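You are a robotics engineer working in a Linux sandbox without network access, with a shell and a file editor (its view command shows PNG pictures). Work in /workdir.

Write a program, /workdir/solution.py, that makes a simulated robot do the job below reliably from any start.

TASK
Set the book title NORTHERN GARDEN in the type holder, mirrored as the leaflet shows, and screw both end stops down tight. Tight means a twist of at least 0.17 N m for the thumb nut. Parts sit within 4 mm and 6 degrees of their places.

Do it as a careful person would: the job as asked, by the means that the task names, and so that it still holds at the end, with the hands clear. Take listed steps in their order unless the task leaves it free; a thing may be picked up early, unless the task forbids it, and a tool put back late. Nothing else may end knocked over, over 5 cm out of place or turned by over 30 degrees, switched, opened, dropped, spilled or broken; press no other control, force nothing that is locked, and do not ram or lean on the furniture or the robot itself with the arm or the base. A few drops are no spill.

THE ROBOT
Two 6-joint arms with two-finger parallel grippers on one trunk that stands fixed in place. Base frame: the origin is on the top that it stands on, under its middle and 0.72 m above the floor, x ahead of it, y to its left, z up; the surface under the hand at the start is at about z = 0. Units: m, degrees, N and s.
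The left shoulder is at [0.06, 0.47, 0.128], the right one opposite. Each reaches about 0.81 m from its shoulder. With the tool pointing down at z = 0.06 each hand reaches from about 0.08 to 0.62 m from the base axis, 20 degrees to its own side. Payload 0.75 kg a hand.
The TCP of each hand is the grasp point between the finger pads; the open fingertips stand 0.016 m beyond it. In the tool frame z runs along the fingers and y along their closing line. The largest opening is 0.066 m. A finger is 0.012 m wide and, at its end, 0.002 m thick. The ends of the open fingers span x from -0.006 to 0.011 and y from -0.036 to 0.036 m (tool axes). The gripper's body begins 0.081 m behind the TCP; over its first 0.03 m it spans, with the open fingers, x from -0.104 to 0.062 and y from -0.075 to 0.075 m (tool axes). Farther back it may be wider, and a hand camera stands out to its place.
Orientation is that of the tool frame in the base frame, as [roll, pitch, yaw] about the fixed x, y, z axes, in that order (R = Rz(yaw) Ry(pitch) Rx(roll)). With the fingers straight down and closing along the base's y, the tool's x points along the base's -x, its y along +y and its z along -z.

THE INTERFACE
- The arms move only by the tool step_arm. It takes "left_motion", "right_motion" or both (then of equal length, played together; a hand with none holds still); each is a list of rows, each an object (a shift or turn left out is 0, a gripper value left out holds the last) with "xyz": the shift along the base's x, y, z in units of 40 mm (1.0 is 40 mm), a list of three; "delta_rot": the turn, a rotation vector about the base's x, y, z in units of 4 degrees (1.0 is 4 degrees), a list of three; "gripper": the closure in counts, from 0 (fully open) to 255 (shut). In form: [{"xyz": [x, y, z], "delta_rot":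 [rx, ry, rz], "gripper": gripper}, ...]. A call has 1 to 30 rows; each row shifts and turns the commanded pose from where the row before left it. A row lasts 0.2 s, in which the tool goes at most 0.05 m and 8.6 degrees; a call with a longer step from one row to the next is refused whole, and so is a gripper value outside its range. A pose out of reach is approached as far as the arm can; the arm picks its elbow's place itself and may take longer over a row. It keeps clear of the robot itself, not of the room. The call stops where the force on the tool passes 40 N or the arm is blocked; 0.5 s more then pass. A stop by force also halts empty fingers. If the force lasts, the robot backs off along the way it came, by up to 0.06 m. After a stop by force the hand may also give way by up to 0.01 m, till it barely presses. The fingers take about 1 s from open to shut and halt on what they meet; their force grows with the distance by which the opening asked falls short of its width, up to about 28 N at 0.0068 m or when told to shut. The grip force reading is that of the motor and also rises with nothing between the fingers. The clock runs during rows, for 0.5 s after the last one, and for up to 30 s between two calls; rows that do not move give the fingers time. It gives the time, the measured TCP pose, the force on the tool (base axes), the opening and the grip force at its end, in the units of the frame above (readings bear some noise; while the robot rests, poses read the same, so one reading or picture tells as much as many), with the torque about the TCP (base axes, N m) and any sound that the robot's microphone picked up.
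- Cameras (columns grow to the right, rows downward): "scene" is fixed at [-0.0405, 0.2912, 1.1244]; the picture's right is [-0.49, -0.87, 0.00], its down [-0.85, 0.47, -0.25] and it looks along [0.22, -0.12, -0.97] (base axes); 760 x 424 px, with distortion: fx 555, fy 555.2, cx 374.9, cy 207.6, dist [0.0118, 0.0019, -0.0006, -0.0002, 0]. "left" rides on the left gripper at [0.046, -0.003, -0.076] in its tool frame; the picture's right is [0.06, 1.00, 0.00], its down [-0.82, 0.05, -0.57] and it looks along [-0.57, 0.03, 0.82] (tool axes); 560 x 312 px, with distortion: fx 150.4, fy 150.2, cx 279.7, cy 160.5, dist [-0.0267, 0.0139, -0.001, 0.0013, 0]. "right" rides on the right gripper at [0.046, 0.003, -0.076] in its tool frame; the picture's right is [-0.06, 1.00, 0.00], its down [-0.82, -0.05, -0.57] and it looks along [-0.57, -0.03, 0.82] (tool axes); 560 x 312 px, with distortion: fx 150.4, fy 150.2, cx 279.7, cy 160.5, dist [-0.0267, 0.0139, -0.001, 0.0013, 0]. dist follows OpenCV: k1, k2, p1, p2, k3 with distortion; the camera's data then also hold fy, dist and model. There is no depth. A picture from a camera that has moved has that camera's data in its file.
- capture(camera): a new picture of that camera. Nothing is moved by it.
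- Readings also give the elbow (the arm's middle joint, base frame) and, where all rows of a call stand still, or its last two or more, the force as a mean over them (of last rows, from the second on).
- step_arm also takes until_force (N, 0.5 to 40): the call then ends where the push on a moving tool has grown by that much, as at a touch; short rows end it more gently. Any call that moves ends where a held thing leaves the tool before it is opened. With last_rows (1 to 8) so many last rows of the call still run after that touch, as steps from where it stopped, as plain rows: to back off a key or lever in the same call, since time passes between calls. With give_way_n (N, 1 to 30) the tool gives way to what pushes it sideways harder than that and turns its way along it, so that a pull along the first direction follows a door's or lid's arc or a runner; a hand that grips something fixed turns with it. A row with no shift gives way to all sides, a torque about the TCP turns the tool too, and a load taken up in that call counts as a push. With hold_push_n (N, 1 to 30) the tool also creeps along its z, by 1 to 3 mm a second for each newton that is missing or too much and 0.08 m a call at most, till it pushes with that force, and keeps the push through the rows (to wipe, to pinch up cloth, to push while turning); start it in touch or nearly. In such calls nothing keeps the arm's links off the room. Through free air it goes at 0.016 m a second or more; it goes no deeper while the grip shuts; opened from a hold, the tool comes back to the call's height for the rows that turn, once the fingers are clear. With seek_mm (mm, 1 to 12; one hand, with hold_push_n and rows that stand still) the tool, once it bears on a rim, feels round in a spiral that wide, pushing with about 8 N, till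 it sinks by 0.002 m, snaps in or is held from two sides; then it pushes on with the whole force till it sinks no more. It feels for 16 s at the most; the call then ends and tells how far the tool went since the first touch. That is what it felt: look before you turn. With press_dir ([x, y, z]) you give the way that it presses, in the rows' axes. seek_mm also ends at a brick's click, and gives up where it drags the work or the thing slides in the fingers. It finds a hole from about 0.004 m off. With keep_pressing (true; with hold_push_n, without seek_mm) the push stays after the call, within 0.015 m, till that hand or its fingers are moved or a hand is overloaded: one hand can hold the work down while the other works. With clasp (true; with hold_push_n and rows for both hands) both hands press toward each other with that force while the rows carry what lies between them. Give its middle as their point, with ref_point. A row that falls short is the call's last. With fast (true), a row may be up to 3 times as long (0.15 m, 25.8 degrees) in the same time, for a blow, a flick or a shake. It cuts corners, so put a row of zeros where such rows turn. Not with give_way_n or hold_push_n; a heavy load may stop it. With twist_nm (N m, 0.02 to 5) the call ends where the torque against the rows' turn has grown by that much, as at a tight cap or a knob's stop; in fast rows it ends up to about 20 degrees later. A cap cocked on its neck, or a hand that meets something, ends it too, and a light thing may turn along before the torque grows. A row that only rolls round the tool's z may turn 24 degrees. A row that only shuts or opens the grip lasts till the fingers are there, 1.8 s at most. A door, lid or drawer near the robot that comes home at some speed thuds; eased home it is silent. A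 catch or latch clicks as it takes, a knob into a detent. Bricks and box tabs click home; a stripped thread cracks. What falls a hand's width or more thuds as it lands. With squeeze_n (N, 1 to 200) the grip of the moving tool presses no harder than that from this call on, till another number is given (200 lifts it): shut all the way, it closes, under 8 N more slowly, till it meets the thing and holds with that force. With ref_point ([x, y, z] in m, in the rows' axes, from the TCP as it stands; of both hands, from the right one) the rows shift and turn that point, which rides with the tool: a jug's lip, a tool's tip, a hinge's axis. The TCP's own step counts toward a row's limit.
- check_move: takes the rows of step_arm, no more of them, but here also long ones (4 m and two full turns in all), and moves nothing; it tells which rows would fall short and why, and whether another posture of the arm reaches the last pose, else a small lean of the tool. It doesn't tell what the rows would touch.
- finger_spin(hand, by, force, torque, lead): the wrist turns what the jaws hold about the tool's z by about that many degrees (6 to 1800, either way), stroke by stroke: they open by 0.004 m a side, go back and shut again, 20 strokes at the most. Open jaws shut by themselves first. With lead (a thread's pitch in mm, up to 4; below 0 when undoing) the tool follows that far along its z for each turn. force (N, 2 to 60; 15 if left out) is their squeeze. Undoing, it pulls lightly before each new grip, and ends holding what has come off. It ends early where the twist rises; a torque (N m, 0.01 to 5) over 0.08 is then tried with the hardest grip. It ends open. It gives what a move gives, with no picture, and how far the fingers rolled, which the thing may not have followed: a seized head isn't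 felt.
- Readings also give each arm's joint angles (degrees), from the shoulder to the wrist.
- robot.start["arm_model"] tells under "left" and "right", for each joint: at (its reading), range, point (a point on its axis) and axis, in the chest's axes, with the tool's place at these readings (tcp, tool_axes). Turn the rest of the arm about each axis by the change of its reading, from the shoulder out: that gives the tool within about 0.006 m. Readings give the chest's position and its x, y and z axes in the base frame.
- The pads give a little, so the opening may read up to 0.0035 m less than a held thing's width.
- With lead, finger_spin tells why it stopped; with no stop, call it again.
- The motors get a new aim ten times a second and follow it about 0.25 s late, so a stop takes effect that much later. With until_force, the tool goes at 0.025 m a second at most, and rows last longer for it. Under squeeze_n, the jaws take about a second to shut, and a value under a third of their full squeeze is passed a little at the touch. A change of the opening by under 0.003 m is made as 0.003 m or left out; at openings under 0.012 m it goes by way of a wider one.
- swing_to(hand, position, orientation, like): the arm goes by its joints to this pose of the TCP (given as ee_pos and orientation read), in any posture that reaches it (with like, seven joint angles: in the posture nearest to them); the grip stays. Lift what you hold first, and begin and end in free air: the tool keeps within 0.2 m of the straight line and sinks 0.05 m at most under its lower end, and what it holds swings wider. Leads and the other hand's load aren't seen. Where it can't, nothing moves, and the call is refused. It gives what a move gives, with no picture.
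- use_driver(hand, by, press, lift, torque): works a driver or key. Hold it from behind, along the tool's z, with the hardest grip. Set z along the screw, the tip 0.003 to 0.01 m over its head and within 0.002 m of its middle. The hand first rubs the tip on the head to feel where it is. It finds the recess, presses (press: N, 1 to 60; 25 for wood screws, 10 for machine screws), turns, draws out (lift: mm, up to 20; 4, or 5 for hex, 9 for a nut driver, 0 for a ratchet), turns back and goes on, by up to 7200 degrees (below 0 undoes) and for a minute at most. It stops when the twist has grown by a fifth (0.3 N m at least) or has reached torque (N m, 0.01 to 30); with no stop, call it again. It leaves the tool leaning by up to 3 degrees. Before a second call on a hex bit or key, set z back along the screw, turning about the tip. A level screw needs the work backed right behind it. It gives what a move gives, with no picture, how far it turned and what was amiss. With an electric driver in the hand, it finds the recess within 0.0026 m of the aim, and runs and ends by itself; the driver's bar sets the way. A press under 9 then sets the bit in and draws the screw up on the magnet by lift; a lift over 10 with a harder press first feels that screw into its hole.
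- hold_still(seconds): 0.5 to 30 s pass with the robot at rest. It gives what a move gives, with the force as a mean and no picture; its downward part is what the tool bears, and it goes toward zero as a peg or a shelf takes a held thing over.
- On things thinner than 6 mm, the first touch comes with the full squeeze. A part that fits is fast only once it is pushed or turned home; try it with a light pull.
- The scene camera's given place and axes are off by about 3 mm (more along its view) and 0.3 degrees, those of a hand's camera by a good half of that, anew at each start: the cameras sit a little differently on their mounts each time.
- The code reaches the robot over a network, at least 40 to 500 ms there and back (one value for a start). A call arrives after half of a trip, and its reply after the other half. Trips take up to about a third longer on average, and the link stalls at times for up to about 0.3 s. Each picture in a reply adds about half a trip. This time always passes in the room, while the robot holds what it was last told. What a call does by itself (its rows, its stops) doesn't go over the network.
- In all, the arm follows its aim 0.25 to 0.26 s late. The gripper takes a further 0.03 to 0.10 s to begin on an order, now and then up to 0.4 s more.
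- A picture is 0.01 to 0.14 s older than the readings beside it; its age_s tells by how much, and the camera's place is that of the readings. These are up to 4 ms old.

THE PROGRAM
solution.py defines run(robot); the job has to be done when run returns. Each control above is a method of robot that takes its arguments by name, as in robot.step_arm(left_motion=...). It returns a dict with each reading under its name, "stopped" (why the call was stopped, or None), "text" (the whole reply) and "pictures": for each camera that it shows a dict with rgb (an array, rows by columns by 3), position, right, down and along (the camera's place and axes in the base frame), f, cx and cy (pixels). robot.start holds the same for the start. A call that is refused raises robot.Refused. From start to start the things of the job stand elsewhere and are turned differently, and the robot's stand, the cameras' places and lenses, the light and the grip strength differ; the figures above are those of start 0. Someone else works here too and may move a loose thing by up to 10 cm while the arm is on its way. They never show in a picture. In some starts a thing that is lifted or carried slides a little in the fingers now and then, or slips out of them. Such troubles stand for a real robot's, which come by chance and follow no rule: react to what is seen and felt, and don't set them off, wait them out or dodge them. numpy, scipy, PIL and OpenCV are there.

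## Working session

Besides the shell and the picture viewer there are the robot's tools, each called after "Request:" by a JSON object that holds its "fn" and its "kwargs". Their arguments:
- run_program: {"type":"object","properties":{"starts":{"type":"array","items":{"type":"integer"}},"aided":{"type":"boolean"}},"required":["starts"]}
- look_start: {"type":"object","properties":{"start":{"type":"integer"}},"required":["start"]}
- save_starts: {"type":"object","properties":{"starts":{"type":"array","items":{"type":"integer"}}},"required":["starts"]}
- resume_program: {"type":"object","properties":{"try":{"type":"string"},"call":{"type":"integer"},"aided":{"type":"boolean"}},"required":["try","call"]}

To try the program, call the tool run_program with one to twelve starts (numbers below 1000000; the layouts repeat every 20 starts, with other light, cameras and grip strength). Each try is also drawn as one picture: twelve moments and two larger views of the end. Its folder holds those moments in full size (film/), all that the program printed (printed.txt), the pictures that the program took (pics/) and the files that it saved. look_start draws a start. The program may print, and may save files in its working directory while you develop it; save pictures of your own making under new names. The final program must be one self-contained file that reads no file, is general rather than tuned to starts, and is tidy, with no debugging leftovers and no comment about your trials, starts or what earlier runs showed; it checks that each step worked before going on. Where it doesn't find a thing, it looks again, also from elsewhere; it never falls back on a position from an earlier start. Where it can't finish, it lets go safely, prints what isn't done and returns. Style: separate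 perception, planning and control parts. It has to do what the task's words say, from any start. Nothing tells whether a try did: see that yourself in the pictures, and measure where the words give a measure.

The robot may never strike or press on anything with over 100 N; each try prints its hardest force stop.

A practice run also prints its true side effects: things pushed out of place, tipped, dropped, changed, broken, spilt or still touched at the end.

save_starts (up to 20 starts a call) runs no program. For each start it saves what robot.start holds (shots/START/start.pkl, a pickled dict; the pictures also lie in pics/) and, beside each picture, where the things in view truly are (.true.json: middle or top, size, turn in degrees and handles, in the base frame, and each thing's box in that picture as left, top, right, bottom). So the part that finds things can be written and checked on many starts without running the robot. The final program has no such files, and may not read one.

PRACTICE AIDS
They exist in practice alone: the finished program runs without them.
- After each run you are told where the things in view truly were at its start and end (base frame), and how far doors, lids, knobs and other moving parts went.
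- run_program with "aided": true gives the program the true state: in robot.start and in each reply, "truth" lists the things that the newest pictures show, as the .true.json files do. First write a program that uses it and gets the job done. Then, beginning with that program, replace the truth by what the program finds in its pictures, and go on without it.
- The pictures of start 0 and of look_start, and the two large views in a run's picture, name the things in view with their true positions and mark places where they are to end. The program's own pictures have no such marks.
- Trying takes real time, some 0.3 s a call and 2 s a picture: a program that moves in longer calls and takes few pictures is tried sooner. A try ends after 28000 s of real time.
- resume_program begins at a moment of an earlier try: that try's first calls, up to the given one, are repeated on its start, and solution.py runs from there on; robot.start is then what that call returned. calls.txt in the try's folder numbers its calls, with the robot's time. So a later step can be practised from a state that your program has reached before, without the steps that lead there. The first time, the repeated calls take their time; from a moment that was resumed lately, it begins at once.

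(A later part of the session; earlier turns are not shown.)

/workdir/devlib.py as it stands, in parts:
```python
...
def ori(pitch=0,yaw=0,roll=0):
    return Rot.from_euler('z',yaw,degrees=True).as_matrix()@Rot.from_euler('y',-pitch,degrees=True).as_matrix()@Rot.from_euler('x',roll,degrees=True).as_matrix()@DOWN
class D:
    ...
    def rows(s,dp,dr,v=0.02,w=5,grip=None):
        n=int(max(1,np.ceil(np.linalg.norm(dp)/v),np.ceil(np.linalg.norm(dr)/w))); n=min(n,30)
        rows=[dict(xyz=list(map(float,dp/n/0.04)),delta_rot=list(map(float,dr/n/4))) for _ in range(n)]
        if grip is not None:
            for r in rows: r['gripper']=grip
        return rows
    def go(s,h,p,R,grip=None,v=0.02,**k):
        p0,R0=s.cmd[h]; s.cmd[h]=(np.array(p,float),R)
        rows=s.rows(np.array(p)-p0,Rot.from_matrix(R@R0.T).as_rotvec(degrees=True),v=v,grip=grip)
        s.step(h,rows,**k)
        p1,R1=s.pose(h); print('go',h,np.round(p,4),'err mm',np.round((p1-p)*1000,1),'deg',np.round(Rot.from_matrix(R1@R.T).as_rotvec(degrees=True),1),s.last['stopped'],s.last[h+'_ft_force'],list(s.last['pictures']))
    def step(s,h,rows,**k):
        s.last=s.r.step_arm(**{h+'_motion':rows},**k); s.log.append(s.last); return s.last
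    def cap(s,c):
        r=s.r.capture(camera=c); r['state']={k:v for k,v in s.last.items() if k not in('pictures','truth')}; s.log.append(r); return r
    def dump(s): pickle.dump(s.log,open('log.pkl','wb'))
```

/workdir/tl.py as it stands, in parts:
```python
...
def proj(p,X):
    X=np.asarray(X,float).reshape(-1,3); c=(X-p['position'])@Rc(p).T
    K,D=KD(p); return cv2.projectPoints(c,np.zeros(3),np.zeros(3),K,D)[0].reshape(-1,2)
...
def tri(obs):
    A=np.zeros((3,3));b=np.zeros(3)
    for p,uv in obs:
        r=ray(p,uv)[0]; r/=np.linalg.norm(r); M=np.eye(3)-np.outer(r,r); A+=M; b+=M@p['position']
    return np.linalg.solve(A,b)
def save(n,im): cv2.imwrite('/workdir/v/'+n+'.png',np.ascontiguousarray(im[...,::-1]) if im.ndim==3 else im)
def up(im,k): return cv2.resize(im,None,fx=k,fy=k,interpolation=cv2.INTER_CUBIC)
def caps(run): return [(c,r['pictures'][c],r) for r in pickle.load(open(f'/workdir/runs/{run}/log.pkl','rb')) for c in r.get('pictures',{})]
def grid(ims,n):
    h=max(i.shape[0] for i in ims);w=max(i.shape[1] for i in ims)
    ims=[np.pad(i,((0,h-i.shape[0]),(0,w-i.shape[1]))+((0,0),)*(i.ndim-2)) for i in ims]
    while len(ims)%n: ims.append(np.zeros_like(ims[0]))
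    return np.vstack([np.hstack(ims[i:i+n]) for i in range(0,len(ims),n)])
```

View /workdir/v/a.png

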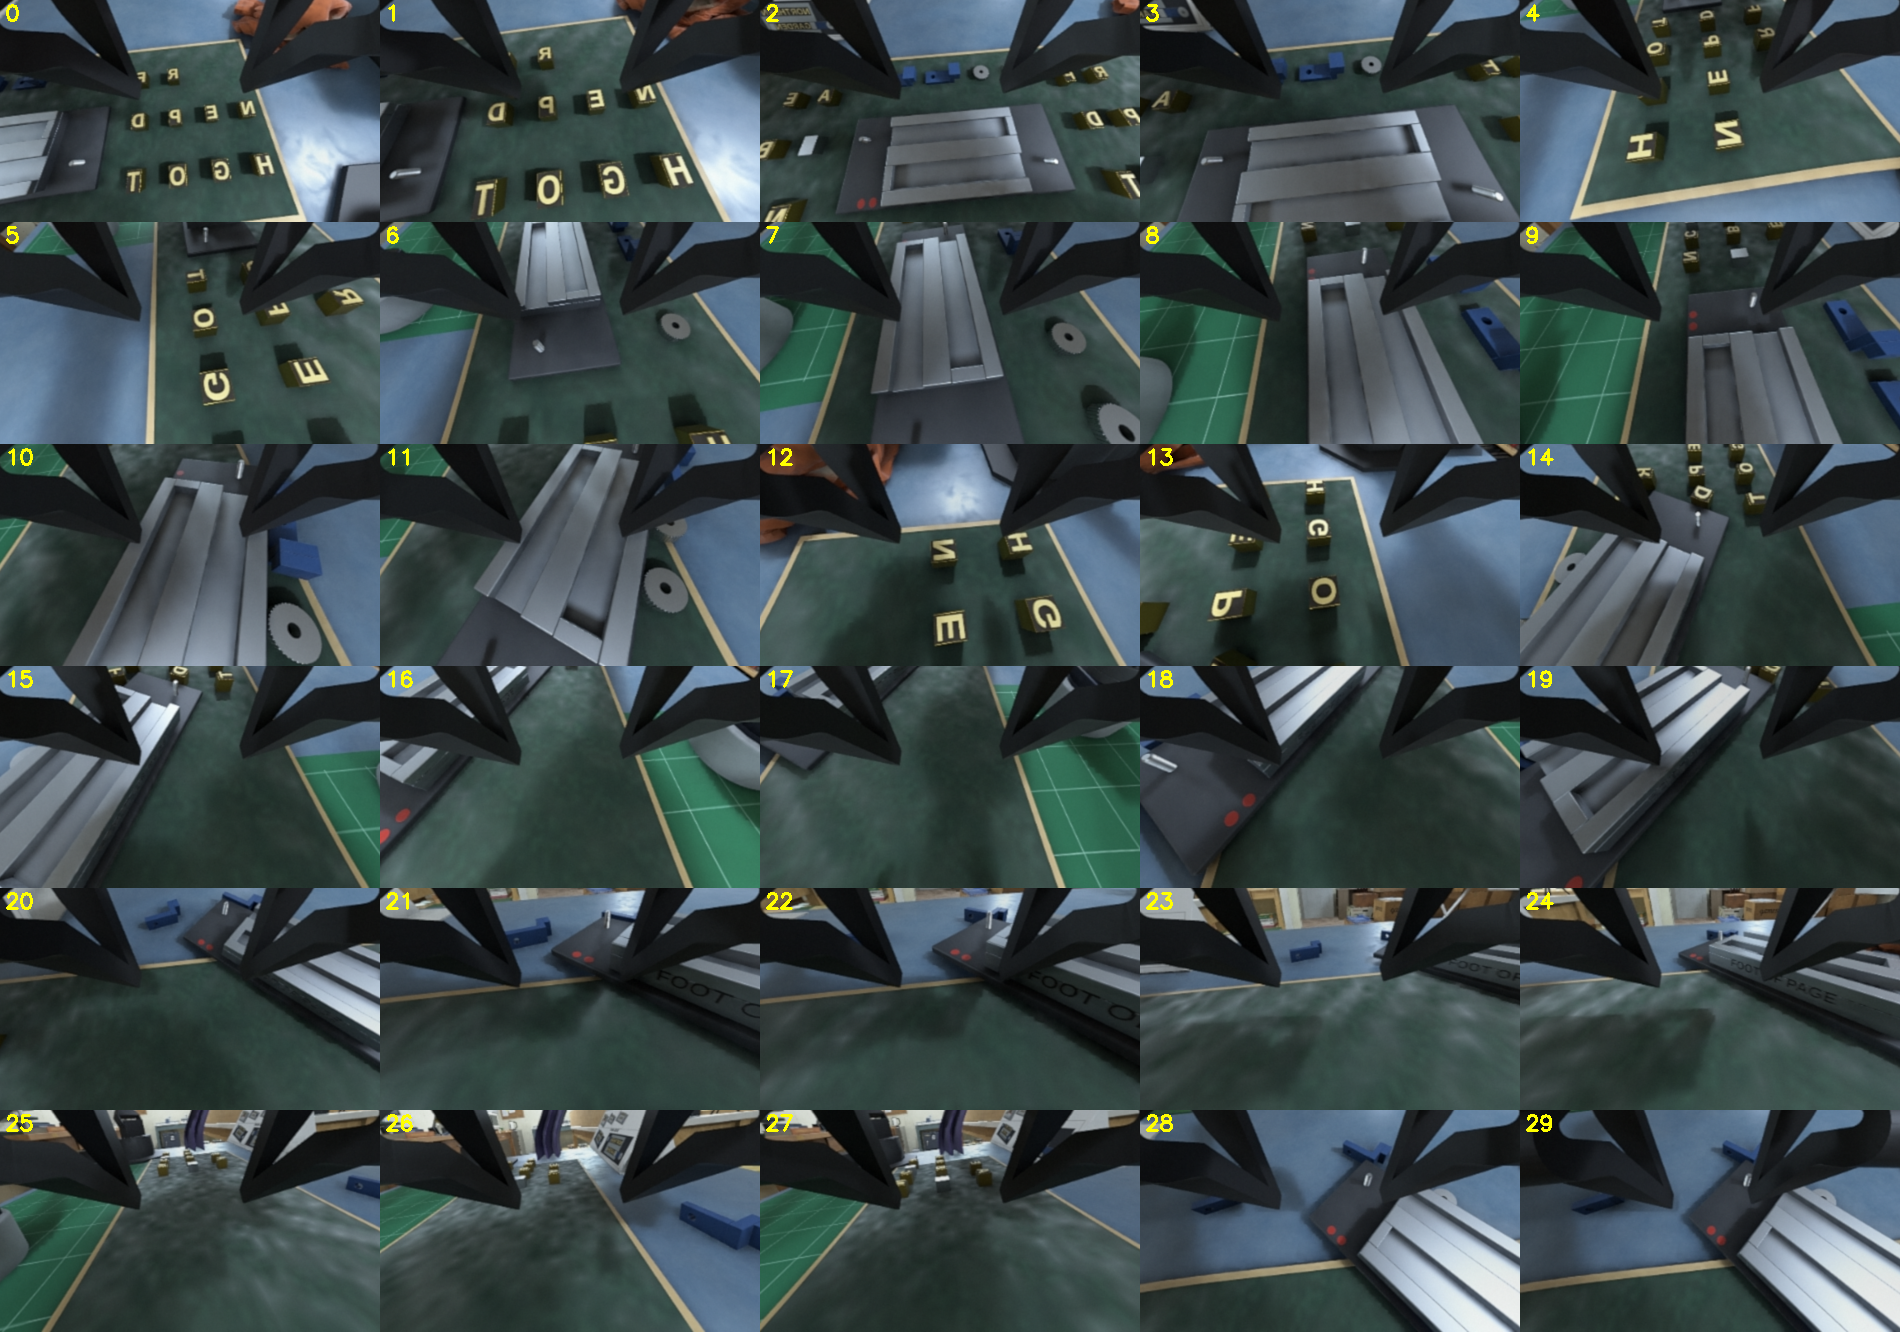

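```bash
cd /workdir; cat > ba0.py <<'E'
from tl import *
from scipy.optimize import least_squares
from scipy.spatial.transform import Rotation as Rot
C=caps('004_start0')
def px(x,y,ox=0,oy=0):
    u=(x-ox+.5)/2.5-.5+100; v=(y-oy+.5)/2.5-.5+100
    return (559-u,311-v)
names='zb zt bx by c1 c2 e sx sy zs'.split(); g0=np.array([.016,.032,.042,.08,.01,.031,.072,.02,.11,.04])
def pts(g):
    zb,zt,bx,by,c1,c2,e,sx,sy,zs=g
    return dict(bNL=(-.05,.135,zb),bNR=(-.05,-.135,zb),bFR=(.05,-.135,zb),bFL=(.05,.135,zb),tNL=(-bx,by,zt),tNR=(-bx,-by,zt),tFL=(bx,by,zt),tFR=(bx,-by,zt),
      nLn=(-c2,e,zt),nLf=(-c1,e,zt),nRn=(-c2,-by,zt),nRf=(-c1,-by,zt),fLn=(c1,by,zt),fLf=(c2,by,zt),fRn=(c1,-e,zt),fRf=(c2,-e,zt),sLt=(sx,sy,zs),sRt=(-sx,-sy,zs),sLb=(sx,sy,zb),sRb=(-sx,-sy,zb))
obs=[(13,0,0,dict(bNL=(112,494),bNR=(814,414),bFR=(700,189),bFL=(195,235),tNL=(246,461),tNR=(695,409),nLn=(279,414),nLf=(291,345),nRn=(687,374),nRf=(657,306),fLn=(274,295),fLf=(285,241),fRn=(622,263),fRf=(604,213),sLt=(201,275),sRt=(756,329),sLb=(225,286),sRb=(722,336))),
(14,900,0,dict(tNL=(1076,487),tNR=(1688,414),nLn=(1125,422),nLf=(1144,329),nRn=(1664,367),nRf=(1621,279),fLn=(1127,266),fRn=(1569,224),sLt=(1040,247),sRt=(1755,311),sLb=(1078,260),sRb=(1698,322))),
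(15,0,530,dict(bNR=(631,980),bFR=(549,676),tNR=(413,988),tFR=(406,668),nRn=(412,928),nRf=(411,828),fRn=(382,763),fRf=(381,699),sRt=(547,860),sRb=(529,871)))]
O=np.array([.22,.015,0])
def cam(p,x):
    q=dict(p); R=Rot.from_rotvec(x[3:]).as_matrix(); q['position']=p['position']+x[:3]
    for k in('right','down','along'): q[k]=R@p[k]
    return q
def res(x):
    P=pts(x[:10]); r=[]
    for k,(i,ox,oy,o) in enumerate(obs):
        q=cam(C[i][1],x[10+6*k:16+6*k])
        r+=list((proj(q,[O+P[n] for n in o])-[px(*v,ox,oy) for v in o.values()]).ravel())
    return np.r_[r,(x[9]-.04)*1e4]
s=least_squares(res,np.r_[g0,np.zeros(18)],x_scale=1e-3)
print(dict(zip(names,np.round(s.x[:10]*1e3,1))),np.std(s.fun))
for k in range(3): print(np.round(s.x[10+6*k:13+6*k]*1e3,1),np.round(np.degrees(s.x[13+6*k:16+6*k]),1))
E
python3 ba0.py; python3 - <<'E'
from tl import *
C=caps('005_start0')
ims=[]
for i,(c,p,r) in enumerate(C):
    im=p['rgb'][::-1,::-1][90:,90:470].copy(); cv2.putText(im,str(i),(5,20),0,.7,(255,255,0),2); ims.append(im)
save('a',grid(ims[6:12]+ims[14:28]+ims[40:55],5))
E
```

```text
{'zb': np.float64(17.8), 'zt': np.float64(42.6), 'bx': np.float64(42.7), 'by': np.float64(77.3), 'c1': np.float64(9.3), 'c2': np.float64(31.7), 'e': np.float64(68.6), 'sx': np.float64(20.8), 'sy': np.float64(112.9), 'zs': np.float64(40.0)} 0.5828815109297159
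[-1.3  5.1  9.3] [ 1.   0.2 -1.5]
[-0.9  4.   9.5] [ 1.5  0.6 -1.4]
[-0.5  5.8  9. ] [ 1.2  0.5 -1.4]
```

View /workdir/v/a.png

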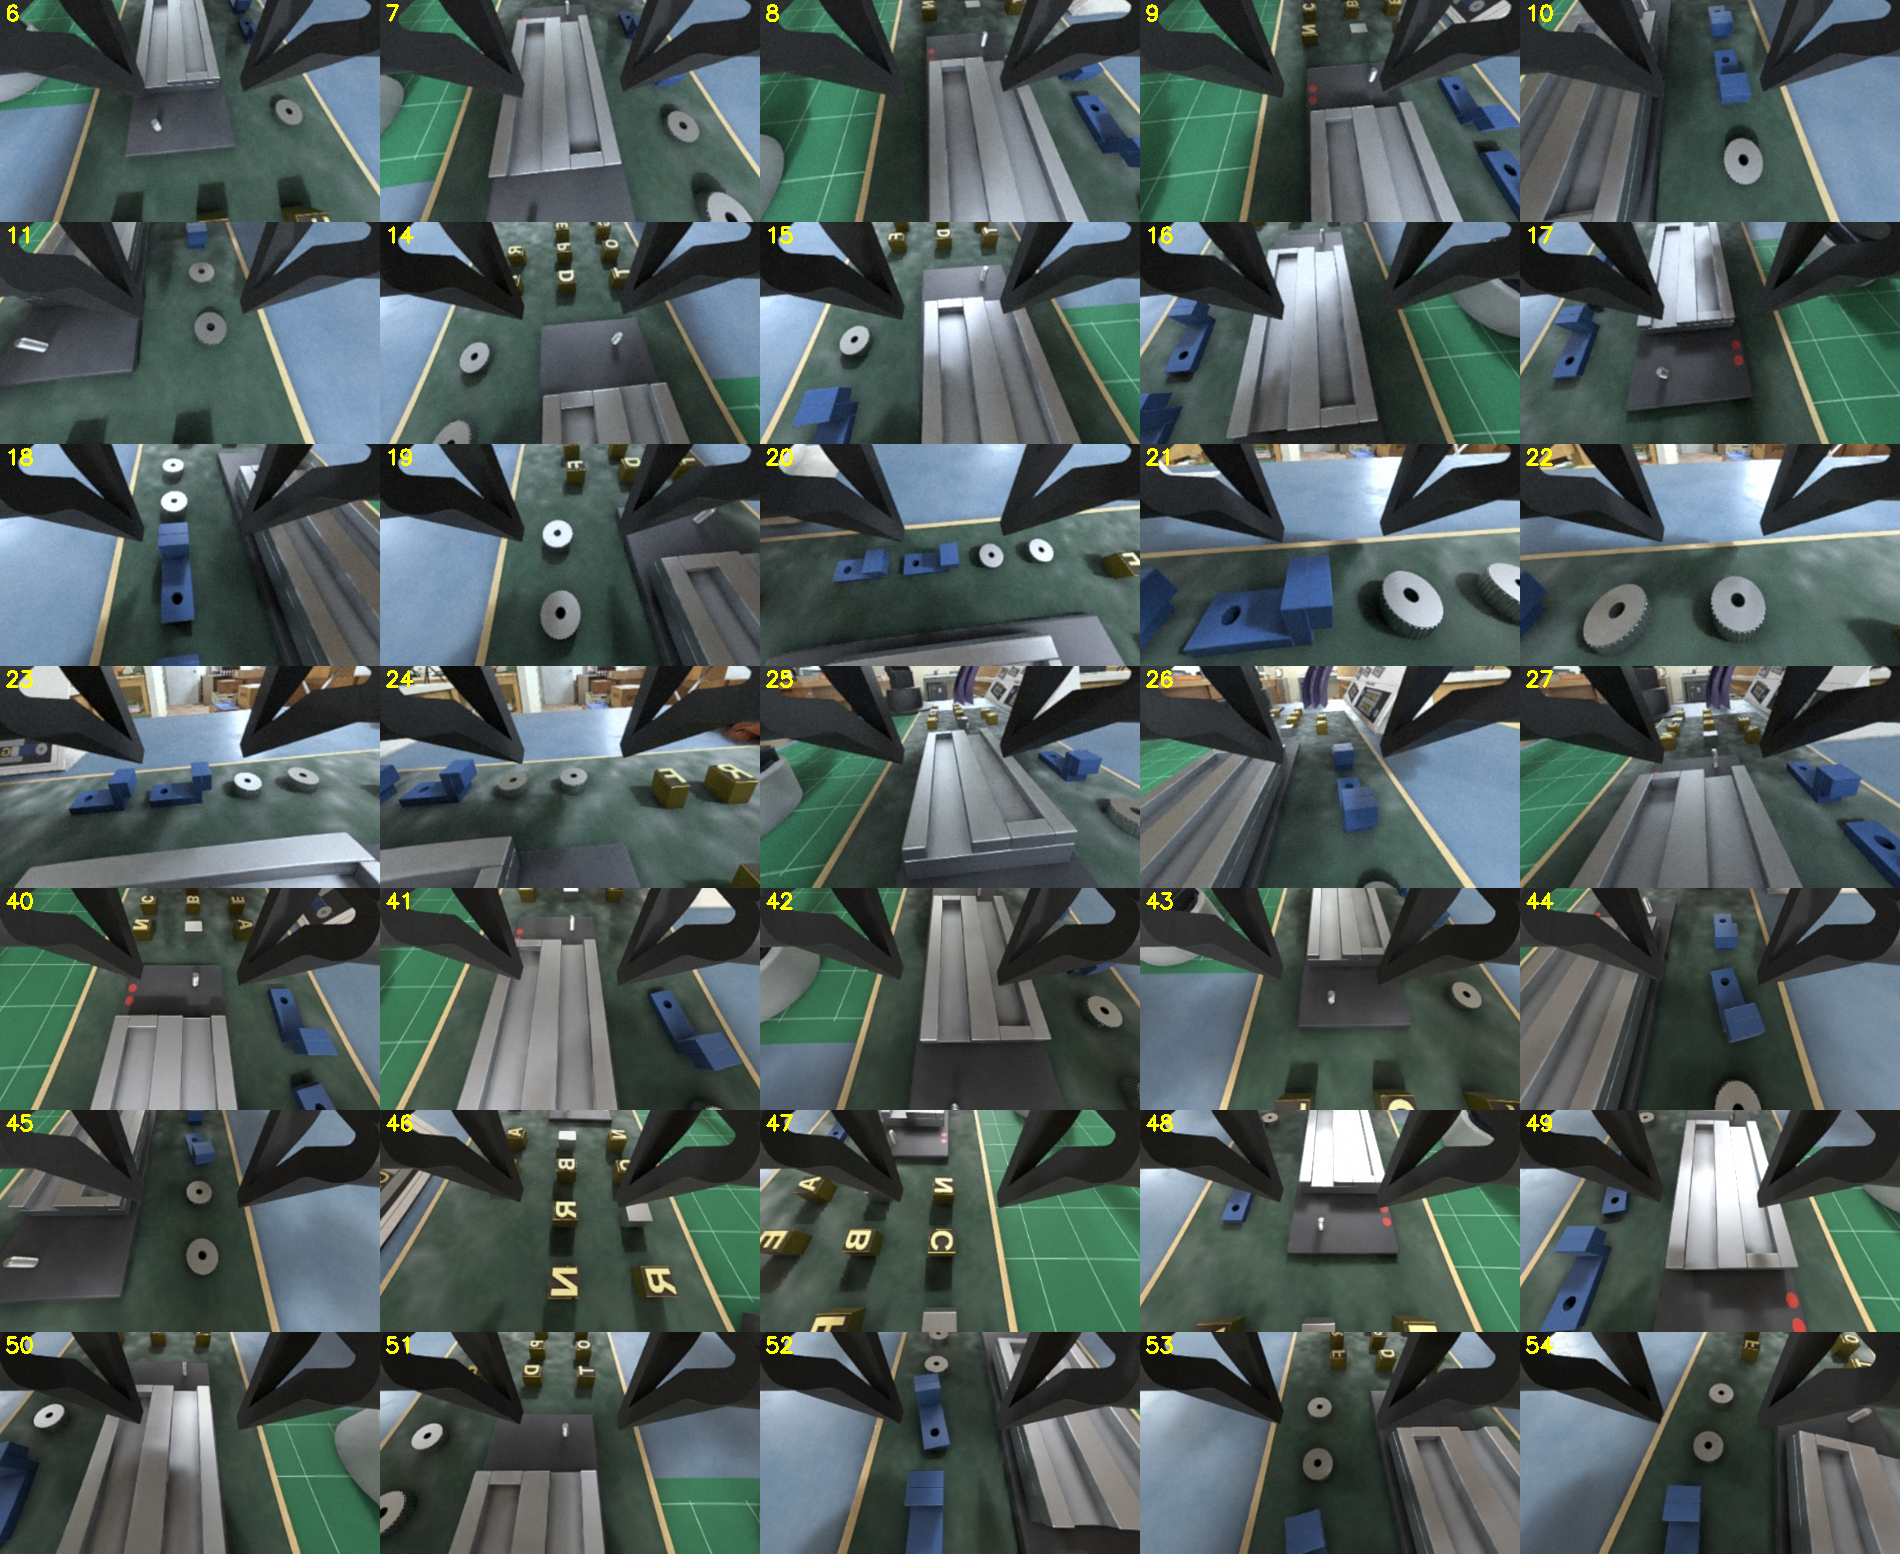

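```bash
cd /workdir; python3 - <<'E'
from tl import *
C=caps('005_start0')
save('a',grid([up(C[21][1]['rgb'][::-1,::-1][185:312,110:470],5),up(C[25][1]['rgb'][::-1,::-1][130:312,200:470],5), up(C[24][1]['rgb'][::-1,::-1][165:240,90:470],5)],1))
ims=[]
for i in (28,29,30,31,32,33,55,60):
    ims.append(up(np.clip((C[i][1]['rgb']/255.)**.5*255,0,255).astype('u1'),1.6))
save('b',grid(ims,2))
E
```

```text
Traceback (most recent call last):
  File "<stdin>", line 6, in <module>
IndexError: list index out of range
```

View /workdir/v/a.png

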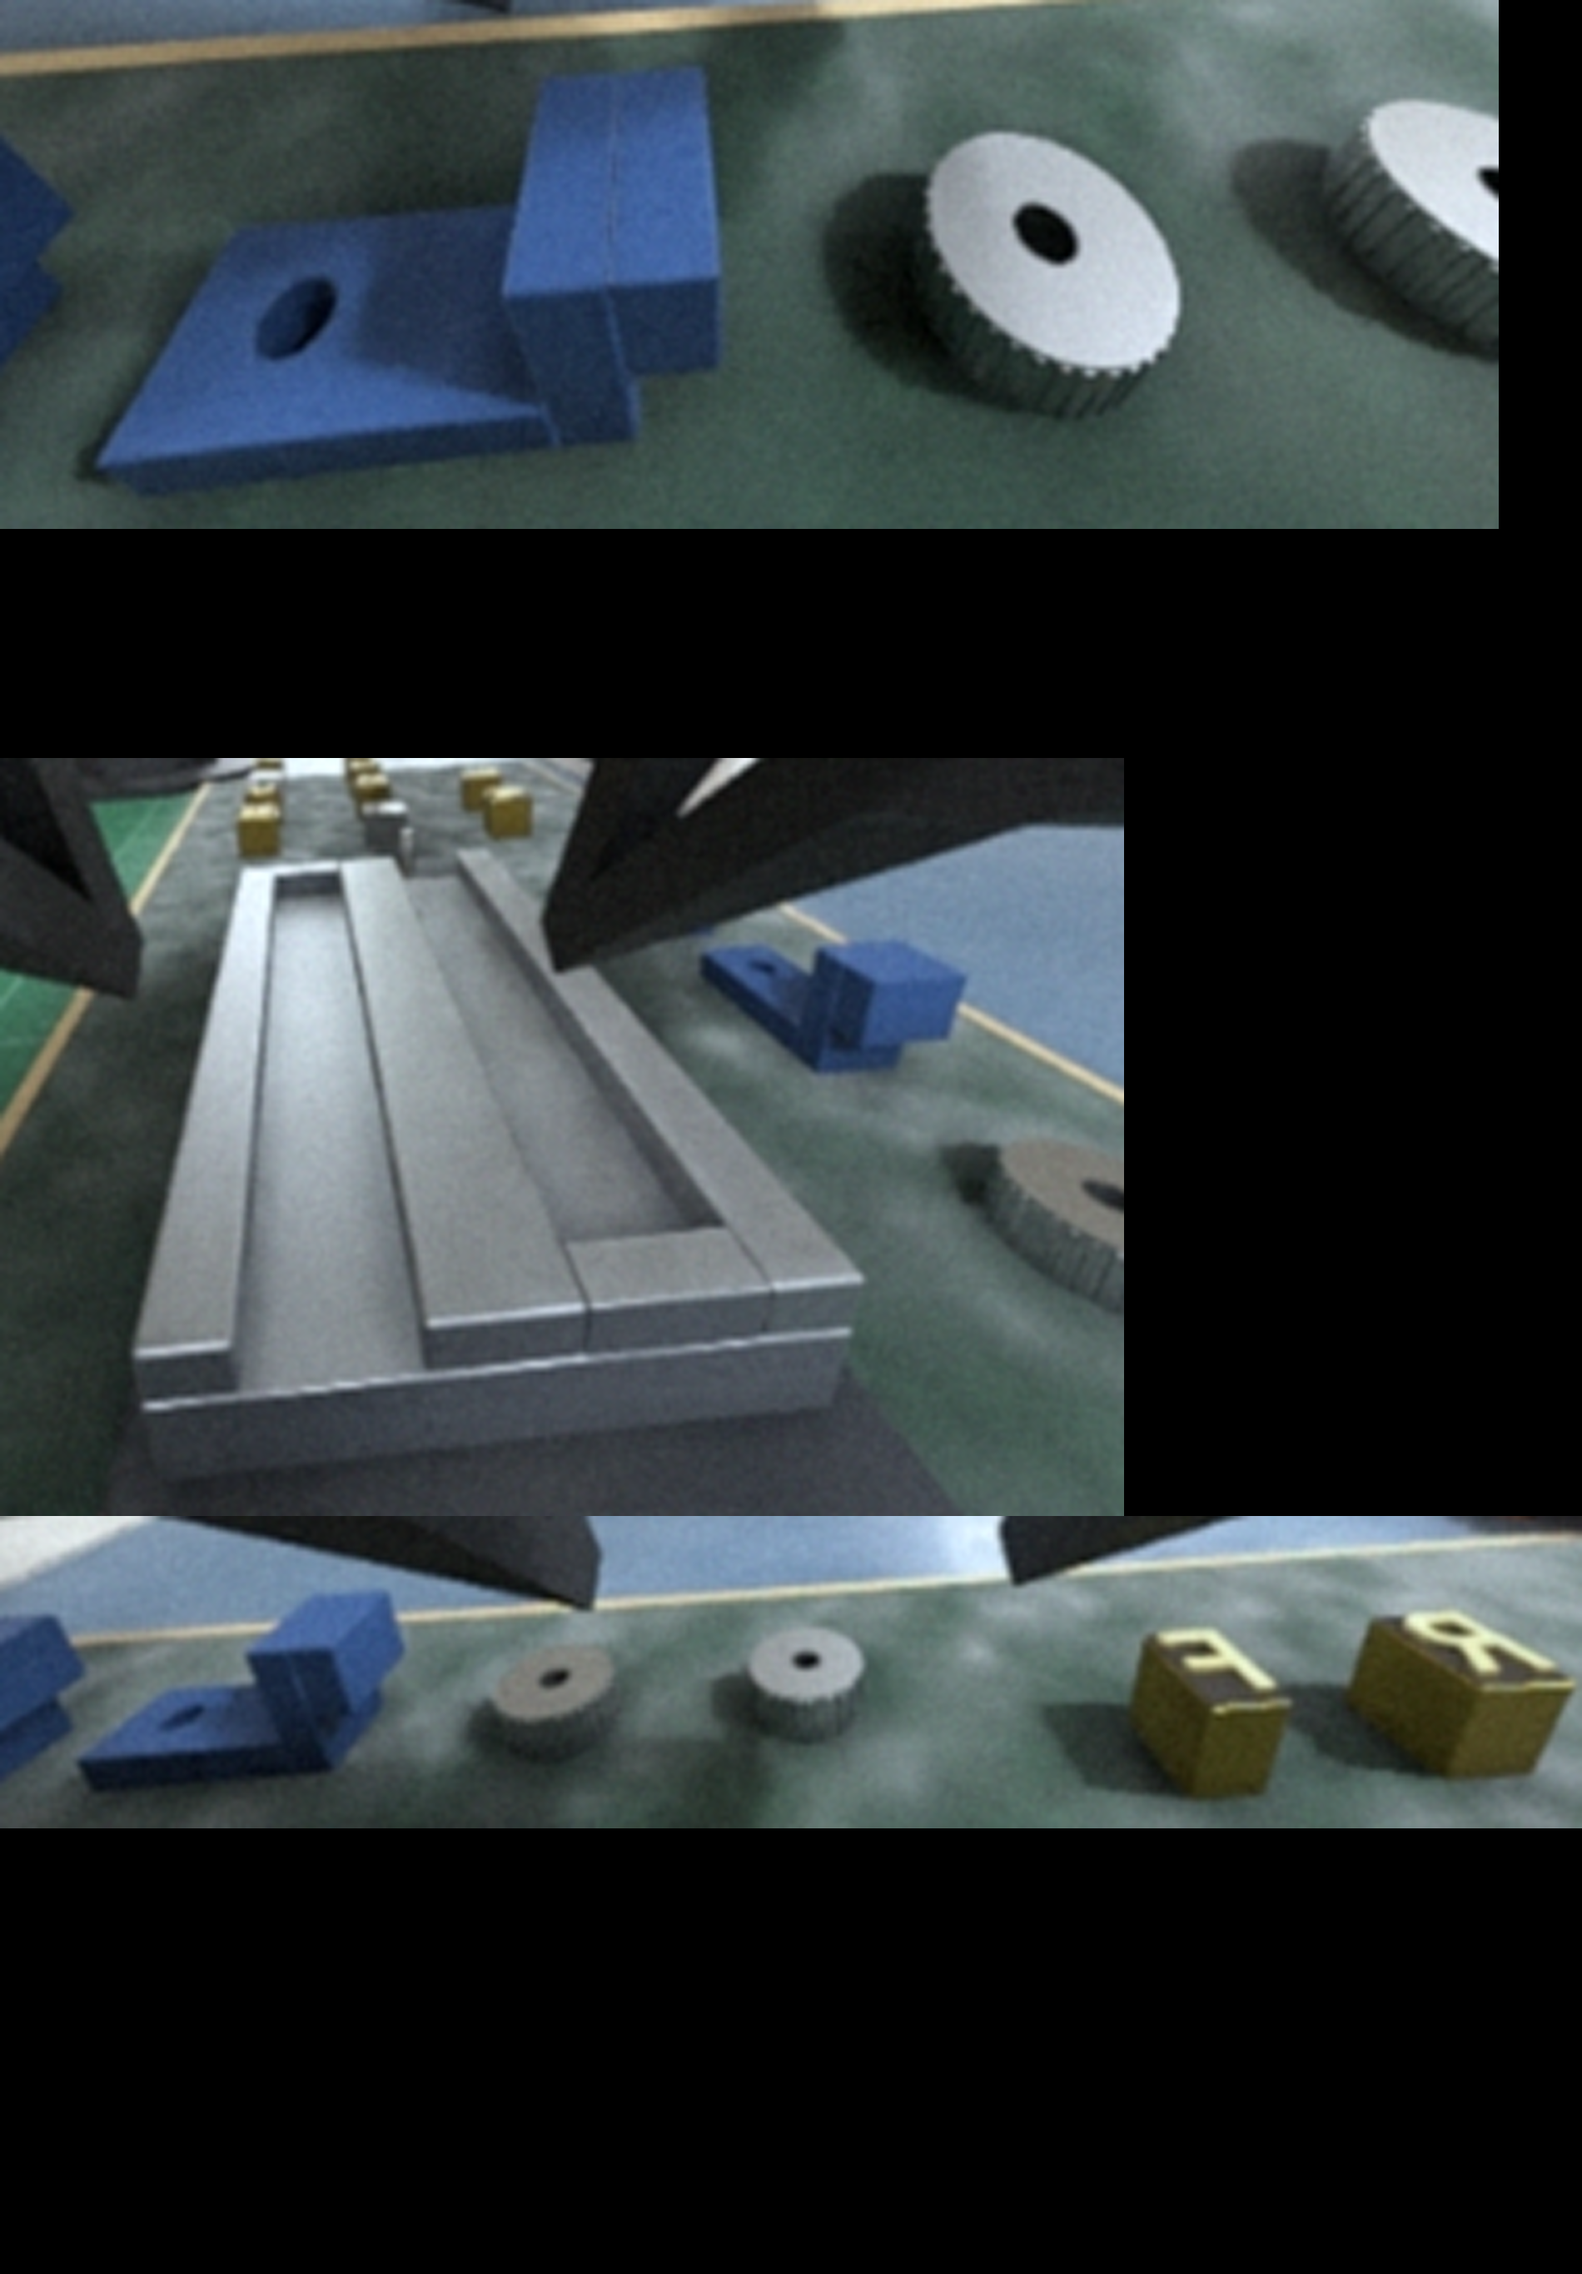

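View /workdir/v/b.png

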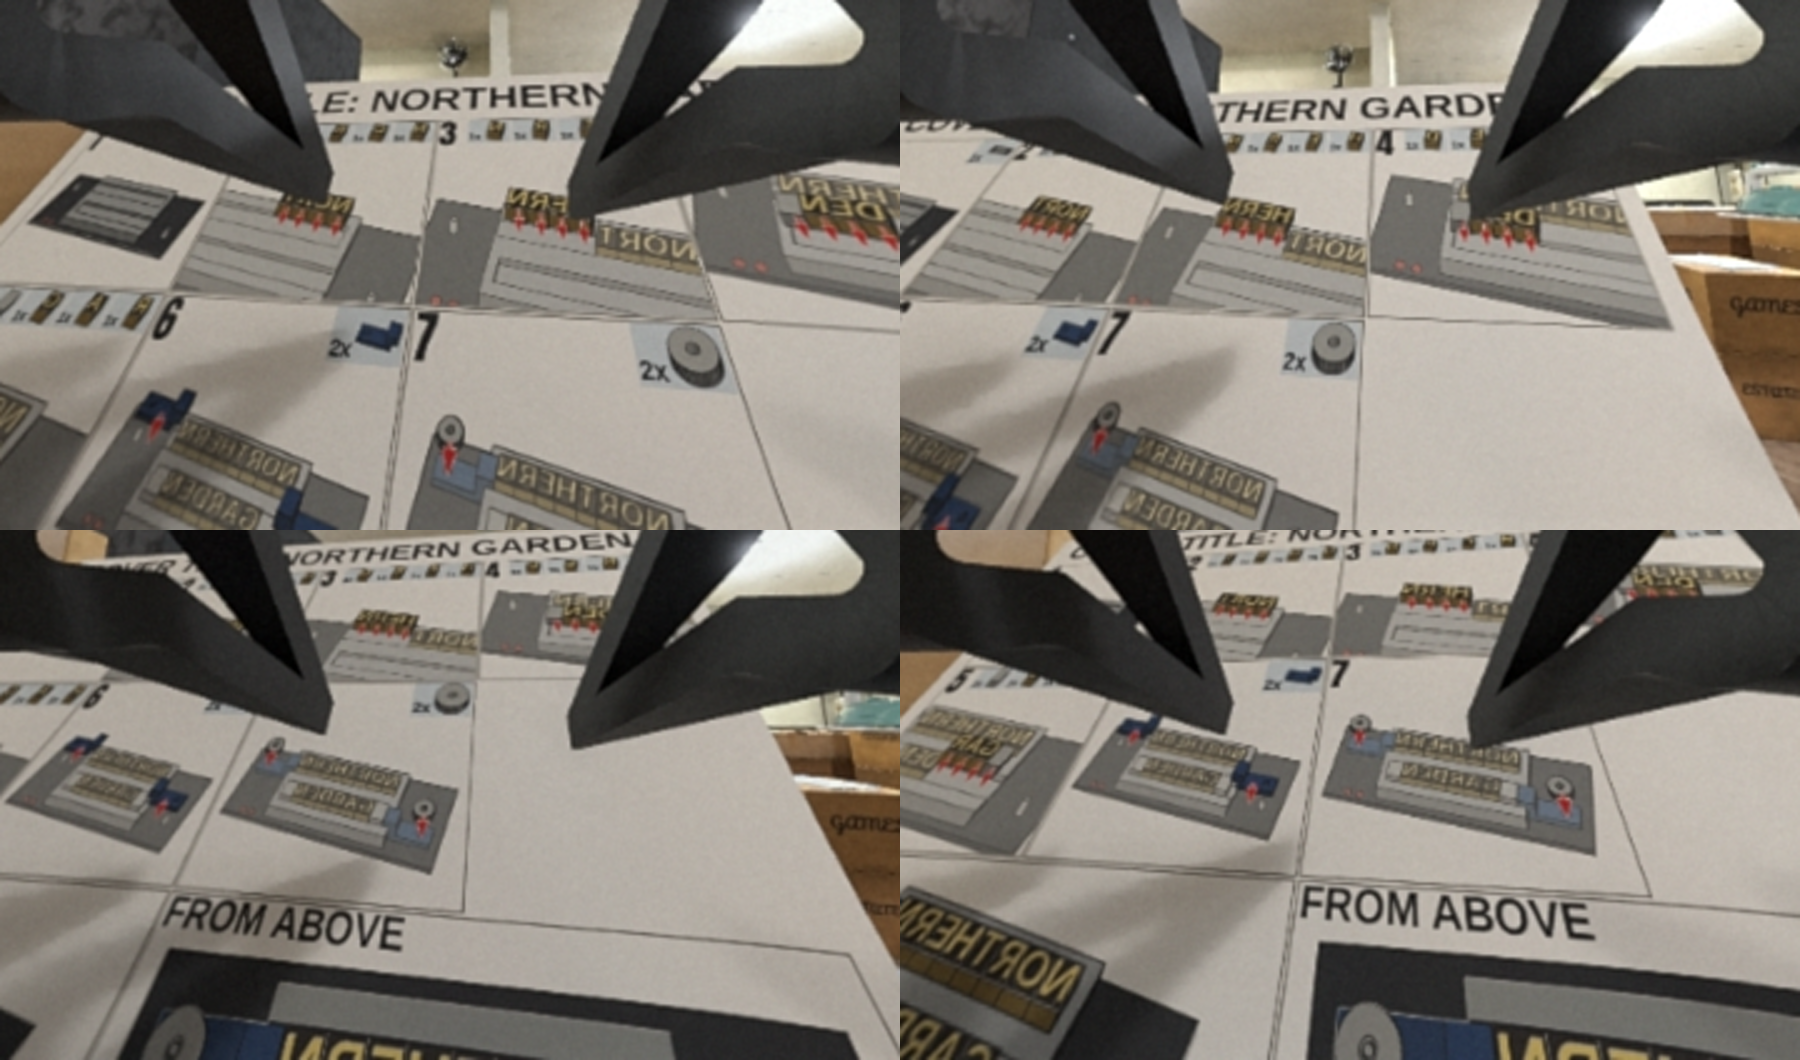

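```bash
cd /workdir; python3 - <<'E'
from tl import *
C=caps('005_start0'); print(len(C))
ims=[]
for i in (28,30,31,33,54,59):
    ims.append(up(np.clip((C[i][1]['rgb']/255.)**.5*255,0,255).astype('u1'),1.6)); print(C[i][2]['state'][C[i][0]+'_grip_width'])
save('b',grid(ims,2))
E
```

```text
60
0.066
0.035
0.022
0.0
0.066
0.0
```

View /workdir/v/b.png

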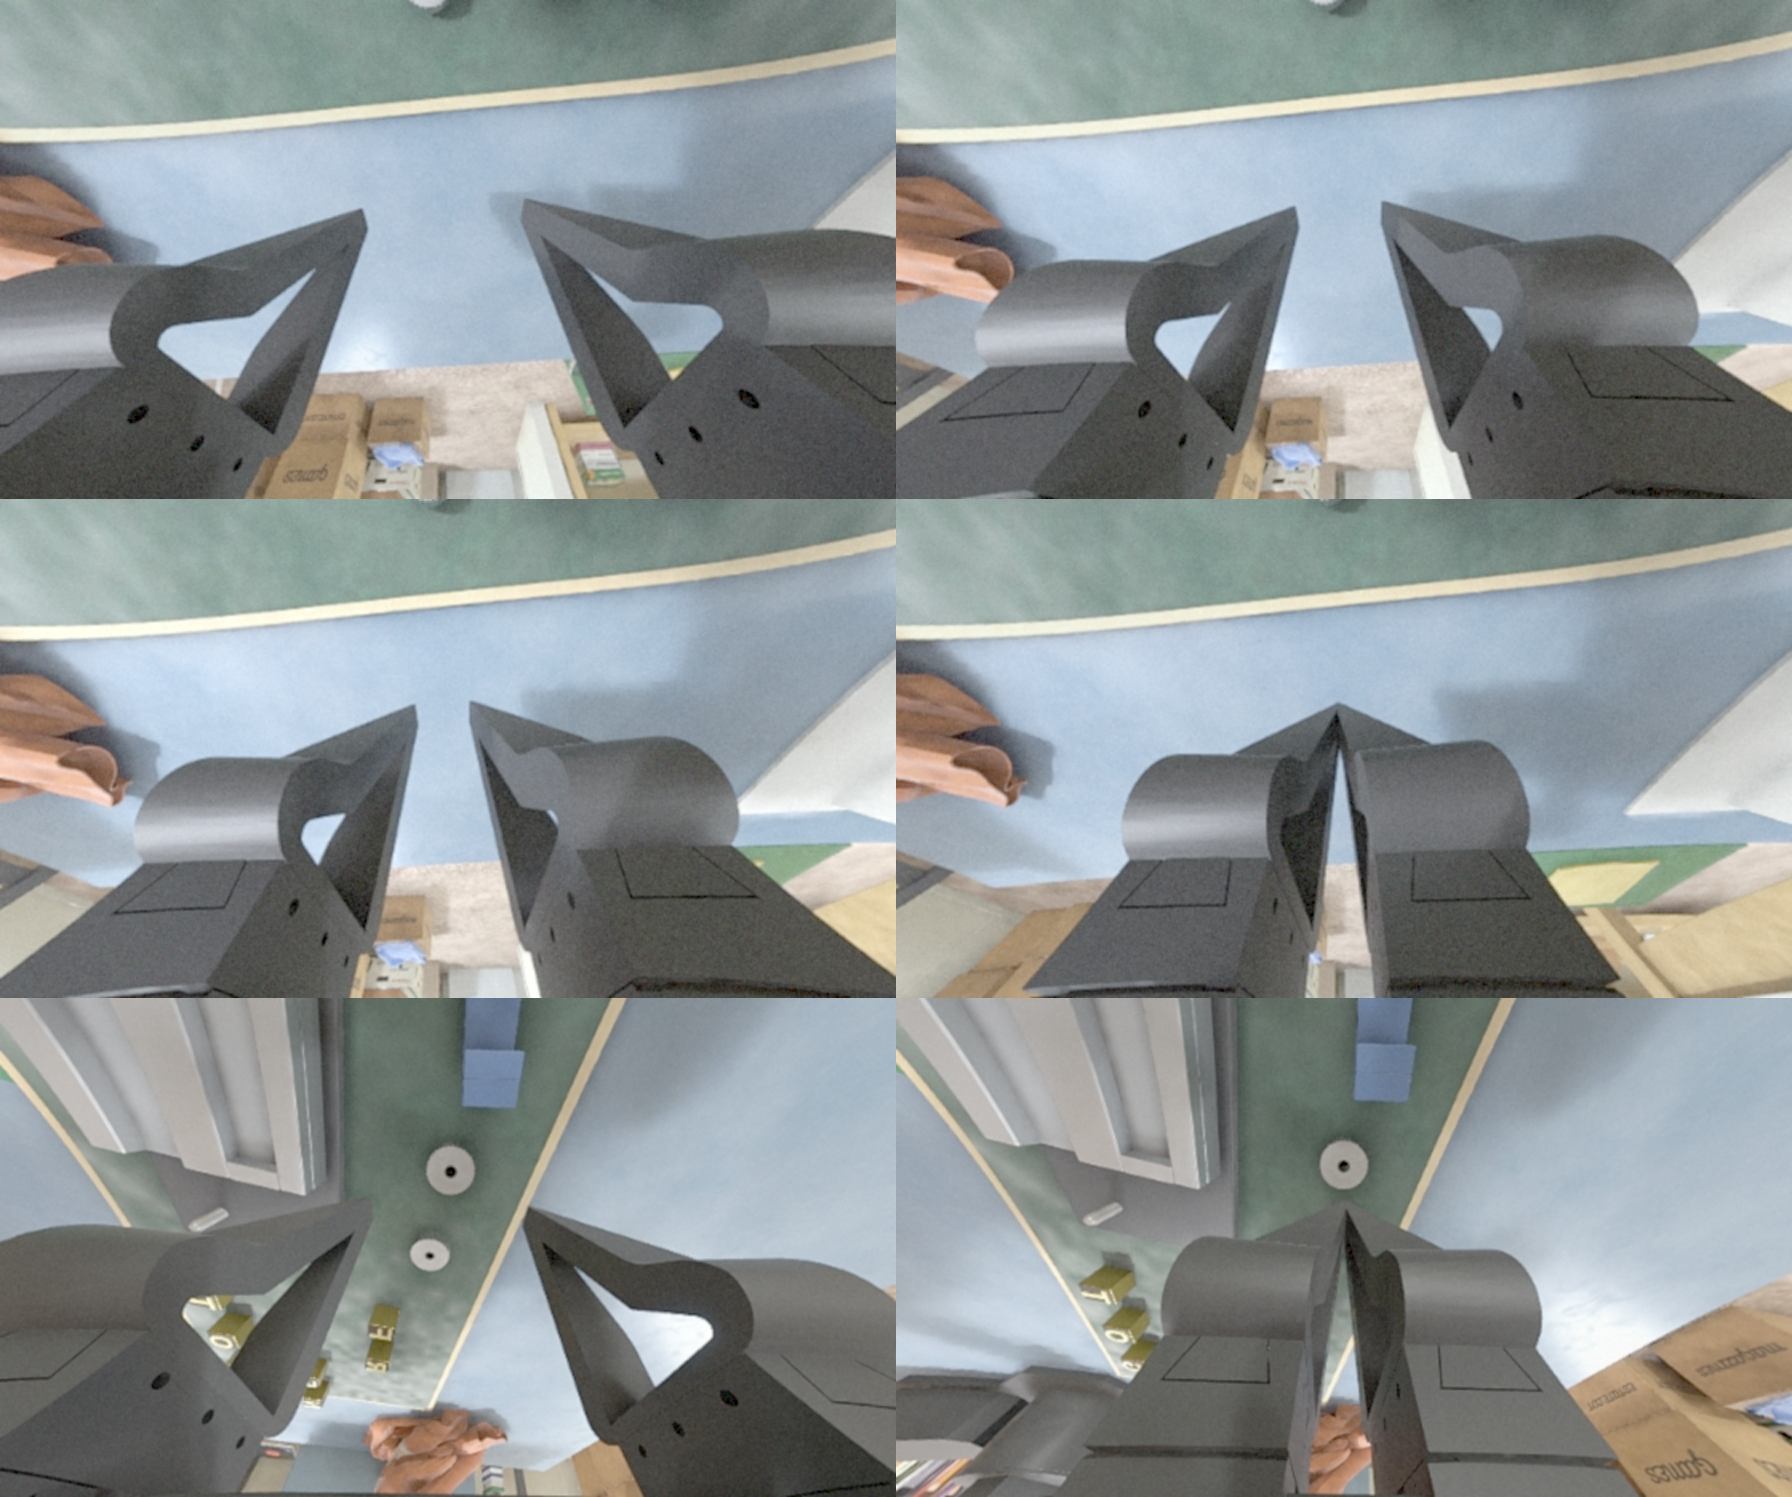

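```bash
cd /workdir; cat >> tl.py <<'E'
from scipy.spatial.transform import Rotation as Rot
def tcp(st,h): return np.array(st[h+'_ee_pos']),Rot.from_euler('xyz',st[h+'_orientation'],degrees=True).as_matrix()
def intool(p,st,h):
    t,R=tcp(st,h); q=dict(p); q['position']=R.T@(p['position']-t)
    for k in('right','down','along'): q[k]=R.T@p[k]
    return q
E
python3 - <<'E'
from tl import *
np.set_printoptions(precision=4,suppress=True,linewidth=150)
for run in ('005_start0','005_start3'):
  C=caps(run)
  for h in ('right','left'):
    Q=[intool(p,r['state'],c) for c,p,r in C if c==h]
    for k in('position','right','down','along'): print(run,h,k,np.mean([q[k] for q in Q],0),np.std([q[k] for q in Q],0))
C=caps('005_start0')
def q(i,sg):
    c,p,r=C[i]; x=intool(p,r['state'],c); x['position']=x['position']-[0,sg*r['state'][c+'_grip_width']/2,0]; return x
f=lambda x,y:((x+.5)/1.6-.5,(y+.5)/1.6-.5)
for n,sg,o in [('Ltip',-1,[(362,209),(399,206),(415,205)]),('Ltip2',-1,[(367,229),(402,226),(417,225)]),('Rtip',1,[(525,199),(486,201),(471,202)]),('Rtip2',1,[(521,219),(485,221),(470,222)]),('Llow',-1,[(293,445),(349,443),(374,443)]),('Lcyl',-1,[(110,332),(230,325),(279,322)]),('Lcylout',-1,[None,(80,337),(134,335)]),('Lcyltop',-1,[(160,268),(255,261),(305,258)]),('Lhole',-1,[(137,413),(248,409),(293,408)])]:
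    print(n,tri([(q(i,sg),f(*u)) for i,u in zip((28,30,31),o) if u])*1000)
print([C[i][1]['position'] for i in range(28,34)],[C[i][2]['state']['right_ee_pos'] for i in range(28,34)])
print([C[i][1]['along'] for i in range(28,34)],[C[i][2]['state']['right_orientation'] for i in range(28,34)])
E
```

```text
005_start0 right position [ 0.0462  0.0031 -0.0762] [0.0006 0.0005 0.0003]
005_start0 right right [-0.0607  0.9981  0.0001] [0.0008 0.0001 0.0007]
005_start0 right down [-0.8167 -0.0496 -0.5749] [0.0004 0.0008 0.0005]
005_start0 right along [-0.5739 -0.035   0.8182] [0.0005 0.0007 0.0004]
005_start0 left position [ 0.0465 -0.0029 -0.0764] [0.0003 0.0003 0.0006]
005_start0 left right [ 0.0591  0.9982 -0.0001] [0.0006 0.0001 0.0009]
005_start0 left down [-0.8167  0.0483 -0.575 ] [0.0012 0.0008 0.0017]
005_start0 left along [-0.574   0.0341  0.8181] [0.0017 0.0009 0.0012]
005_start3 right position [ 0.0462  0.003  -0.0762] [0.0008 0.0008 0.0008]
005_start3 right right [-0.0612  0.9981  0.0009] [0.0012 0.0001 0.0014]
005_start3 right down [-0.8162 -0.0495 -0.5757] [0.0014 0.0012 0.002 ]
005_start3 right along [-0.5746 -0.036   0.8177] [0.002  0.0014 0.0014]
005_start3 left position [ 0.0464 -0.0028 -0.0765] [0.0004 0.0003 0.0005]
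005_start3 left right [0.0585 0.9983 0.0003] [0.001  0.0001 0.0013]
005_start3 left down [-0.8161  0.0479 -0.5759] [0.0017 0.0012 0.0025]
005_start3 left along [-0.575   0.0335  0.8175] [0.0024 0.0013 0.0017]
Ltip [ 8.3614 -0.8962 14.8458]
Ltip2 [-0.9846 -1.3634 15.3588]
Rtip [ 6.9108 -0.2666 18.4388]
Rtip2 [-2.7315 -0.5183 19.4362]
Llow [-28.711   -9.5313 -53.3375]
Lcyl [ 23.0974  -8.2943 -56.4128]
Lcylout [ 22.0118 -28.4151 -56.3417]
Lcyltop [ 27.3614  -7.3842 -48.4593]
Lhole [ 11.6159  -8.8104 -61.4714]
[array([ 0.3705, -0.0968,  0.1643]), array([ 0.3709, -0.0967,  0.1645]), array([ 0.3716, -0.0972,  0.1646]), array([ 0.3719, -0.0972,  0.1643]), array([ 0.3719, -0.0972,  0.1643]), array([ 0.3722, -0.0974,  0.1639])] [[0.4167, -0.0994, 0.0883], [0.4172, -0.1, 0.0885], [0.4177, -0.1002, 0.0885], [0.4184, -0.1003, 0.0883], [0.4182, -0.1001, 0.0882], [0.4187, -0.1004, 0.0879]]
[array([ 0.5763, -0.0256, -0.8168]), array([ 0.5776, -0.0303, -0.8157]), array([ 0.5765, -0.0286, -0.8165]), array([ 0.5784, -0.029 , -0.8152]), array([ 0.5768, -0.0278, -0.8164]), array([ 0.5786, -0.0285, -0.8151])] [[179.5, 0.2, -179.6], [179.7, 0.3, -180.0], [179.6, 0.2, 180.0], [179.6, 0.3, 180.0], [179.5, 0.2, 180.0], [179.6, 0.3, 180.0]]
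```

```bash
cd /workdir; cat devlib.py > solution.py; cat >> solution.py <<'E'
def run(robot):
    d=D(robot); h='right'; out=[]
    d.go('left',[0.25,0.36,0.22],ori())
    d.go(h,[0.22,-0.03,0.11],ori(0,90))
    def rec(tag):
        out.append((tag,d.cmd[h][0].copy(),d.cmd[h][1].copy(),{k:v for k,v in d.last.items() if k.startswith(h) or k=='time'}))
    rec('arrive'); d.cap(h); d.cap(h)
    for t in (.5,.5,.5,1,1,2,2,5,10):
        d.last=robot.hold_still(seconds=t); rec('hold')
    d.cap(h); d.cap(h)
    for ax in (2,1,0):
        for sg,n in ((-1,14),(1,28),(-1,14)):
            for k in range(n):
                dp=np.zeros(3); dp[ax]=sg*.001
                d.cmd[h]=(d.cmd[h][0]+dp,d.cmd[h][1]); d.step(h,d.rows(dp,np.zeros(3))); rec('s%d'%ax)
                if k%7==6: d.cap(h)
    pickle.dump(out,open('out.pkl','wb')); d.dump()
E
```

```text
(no output)
```

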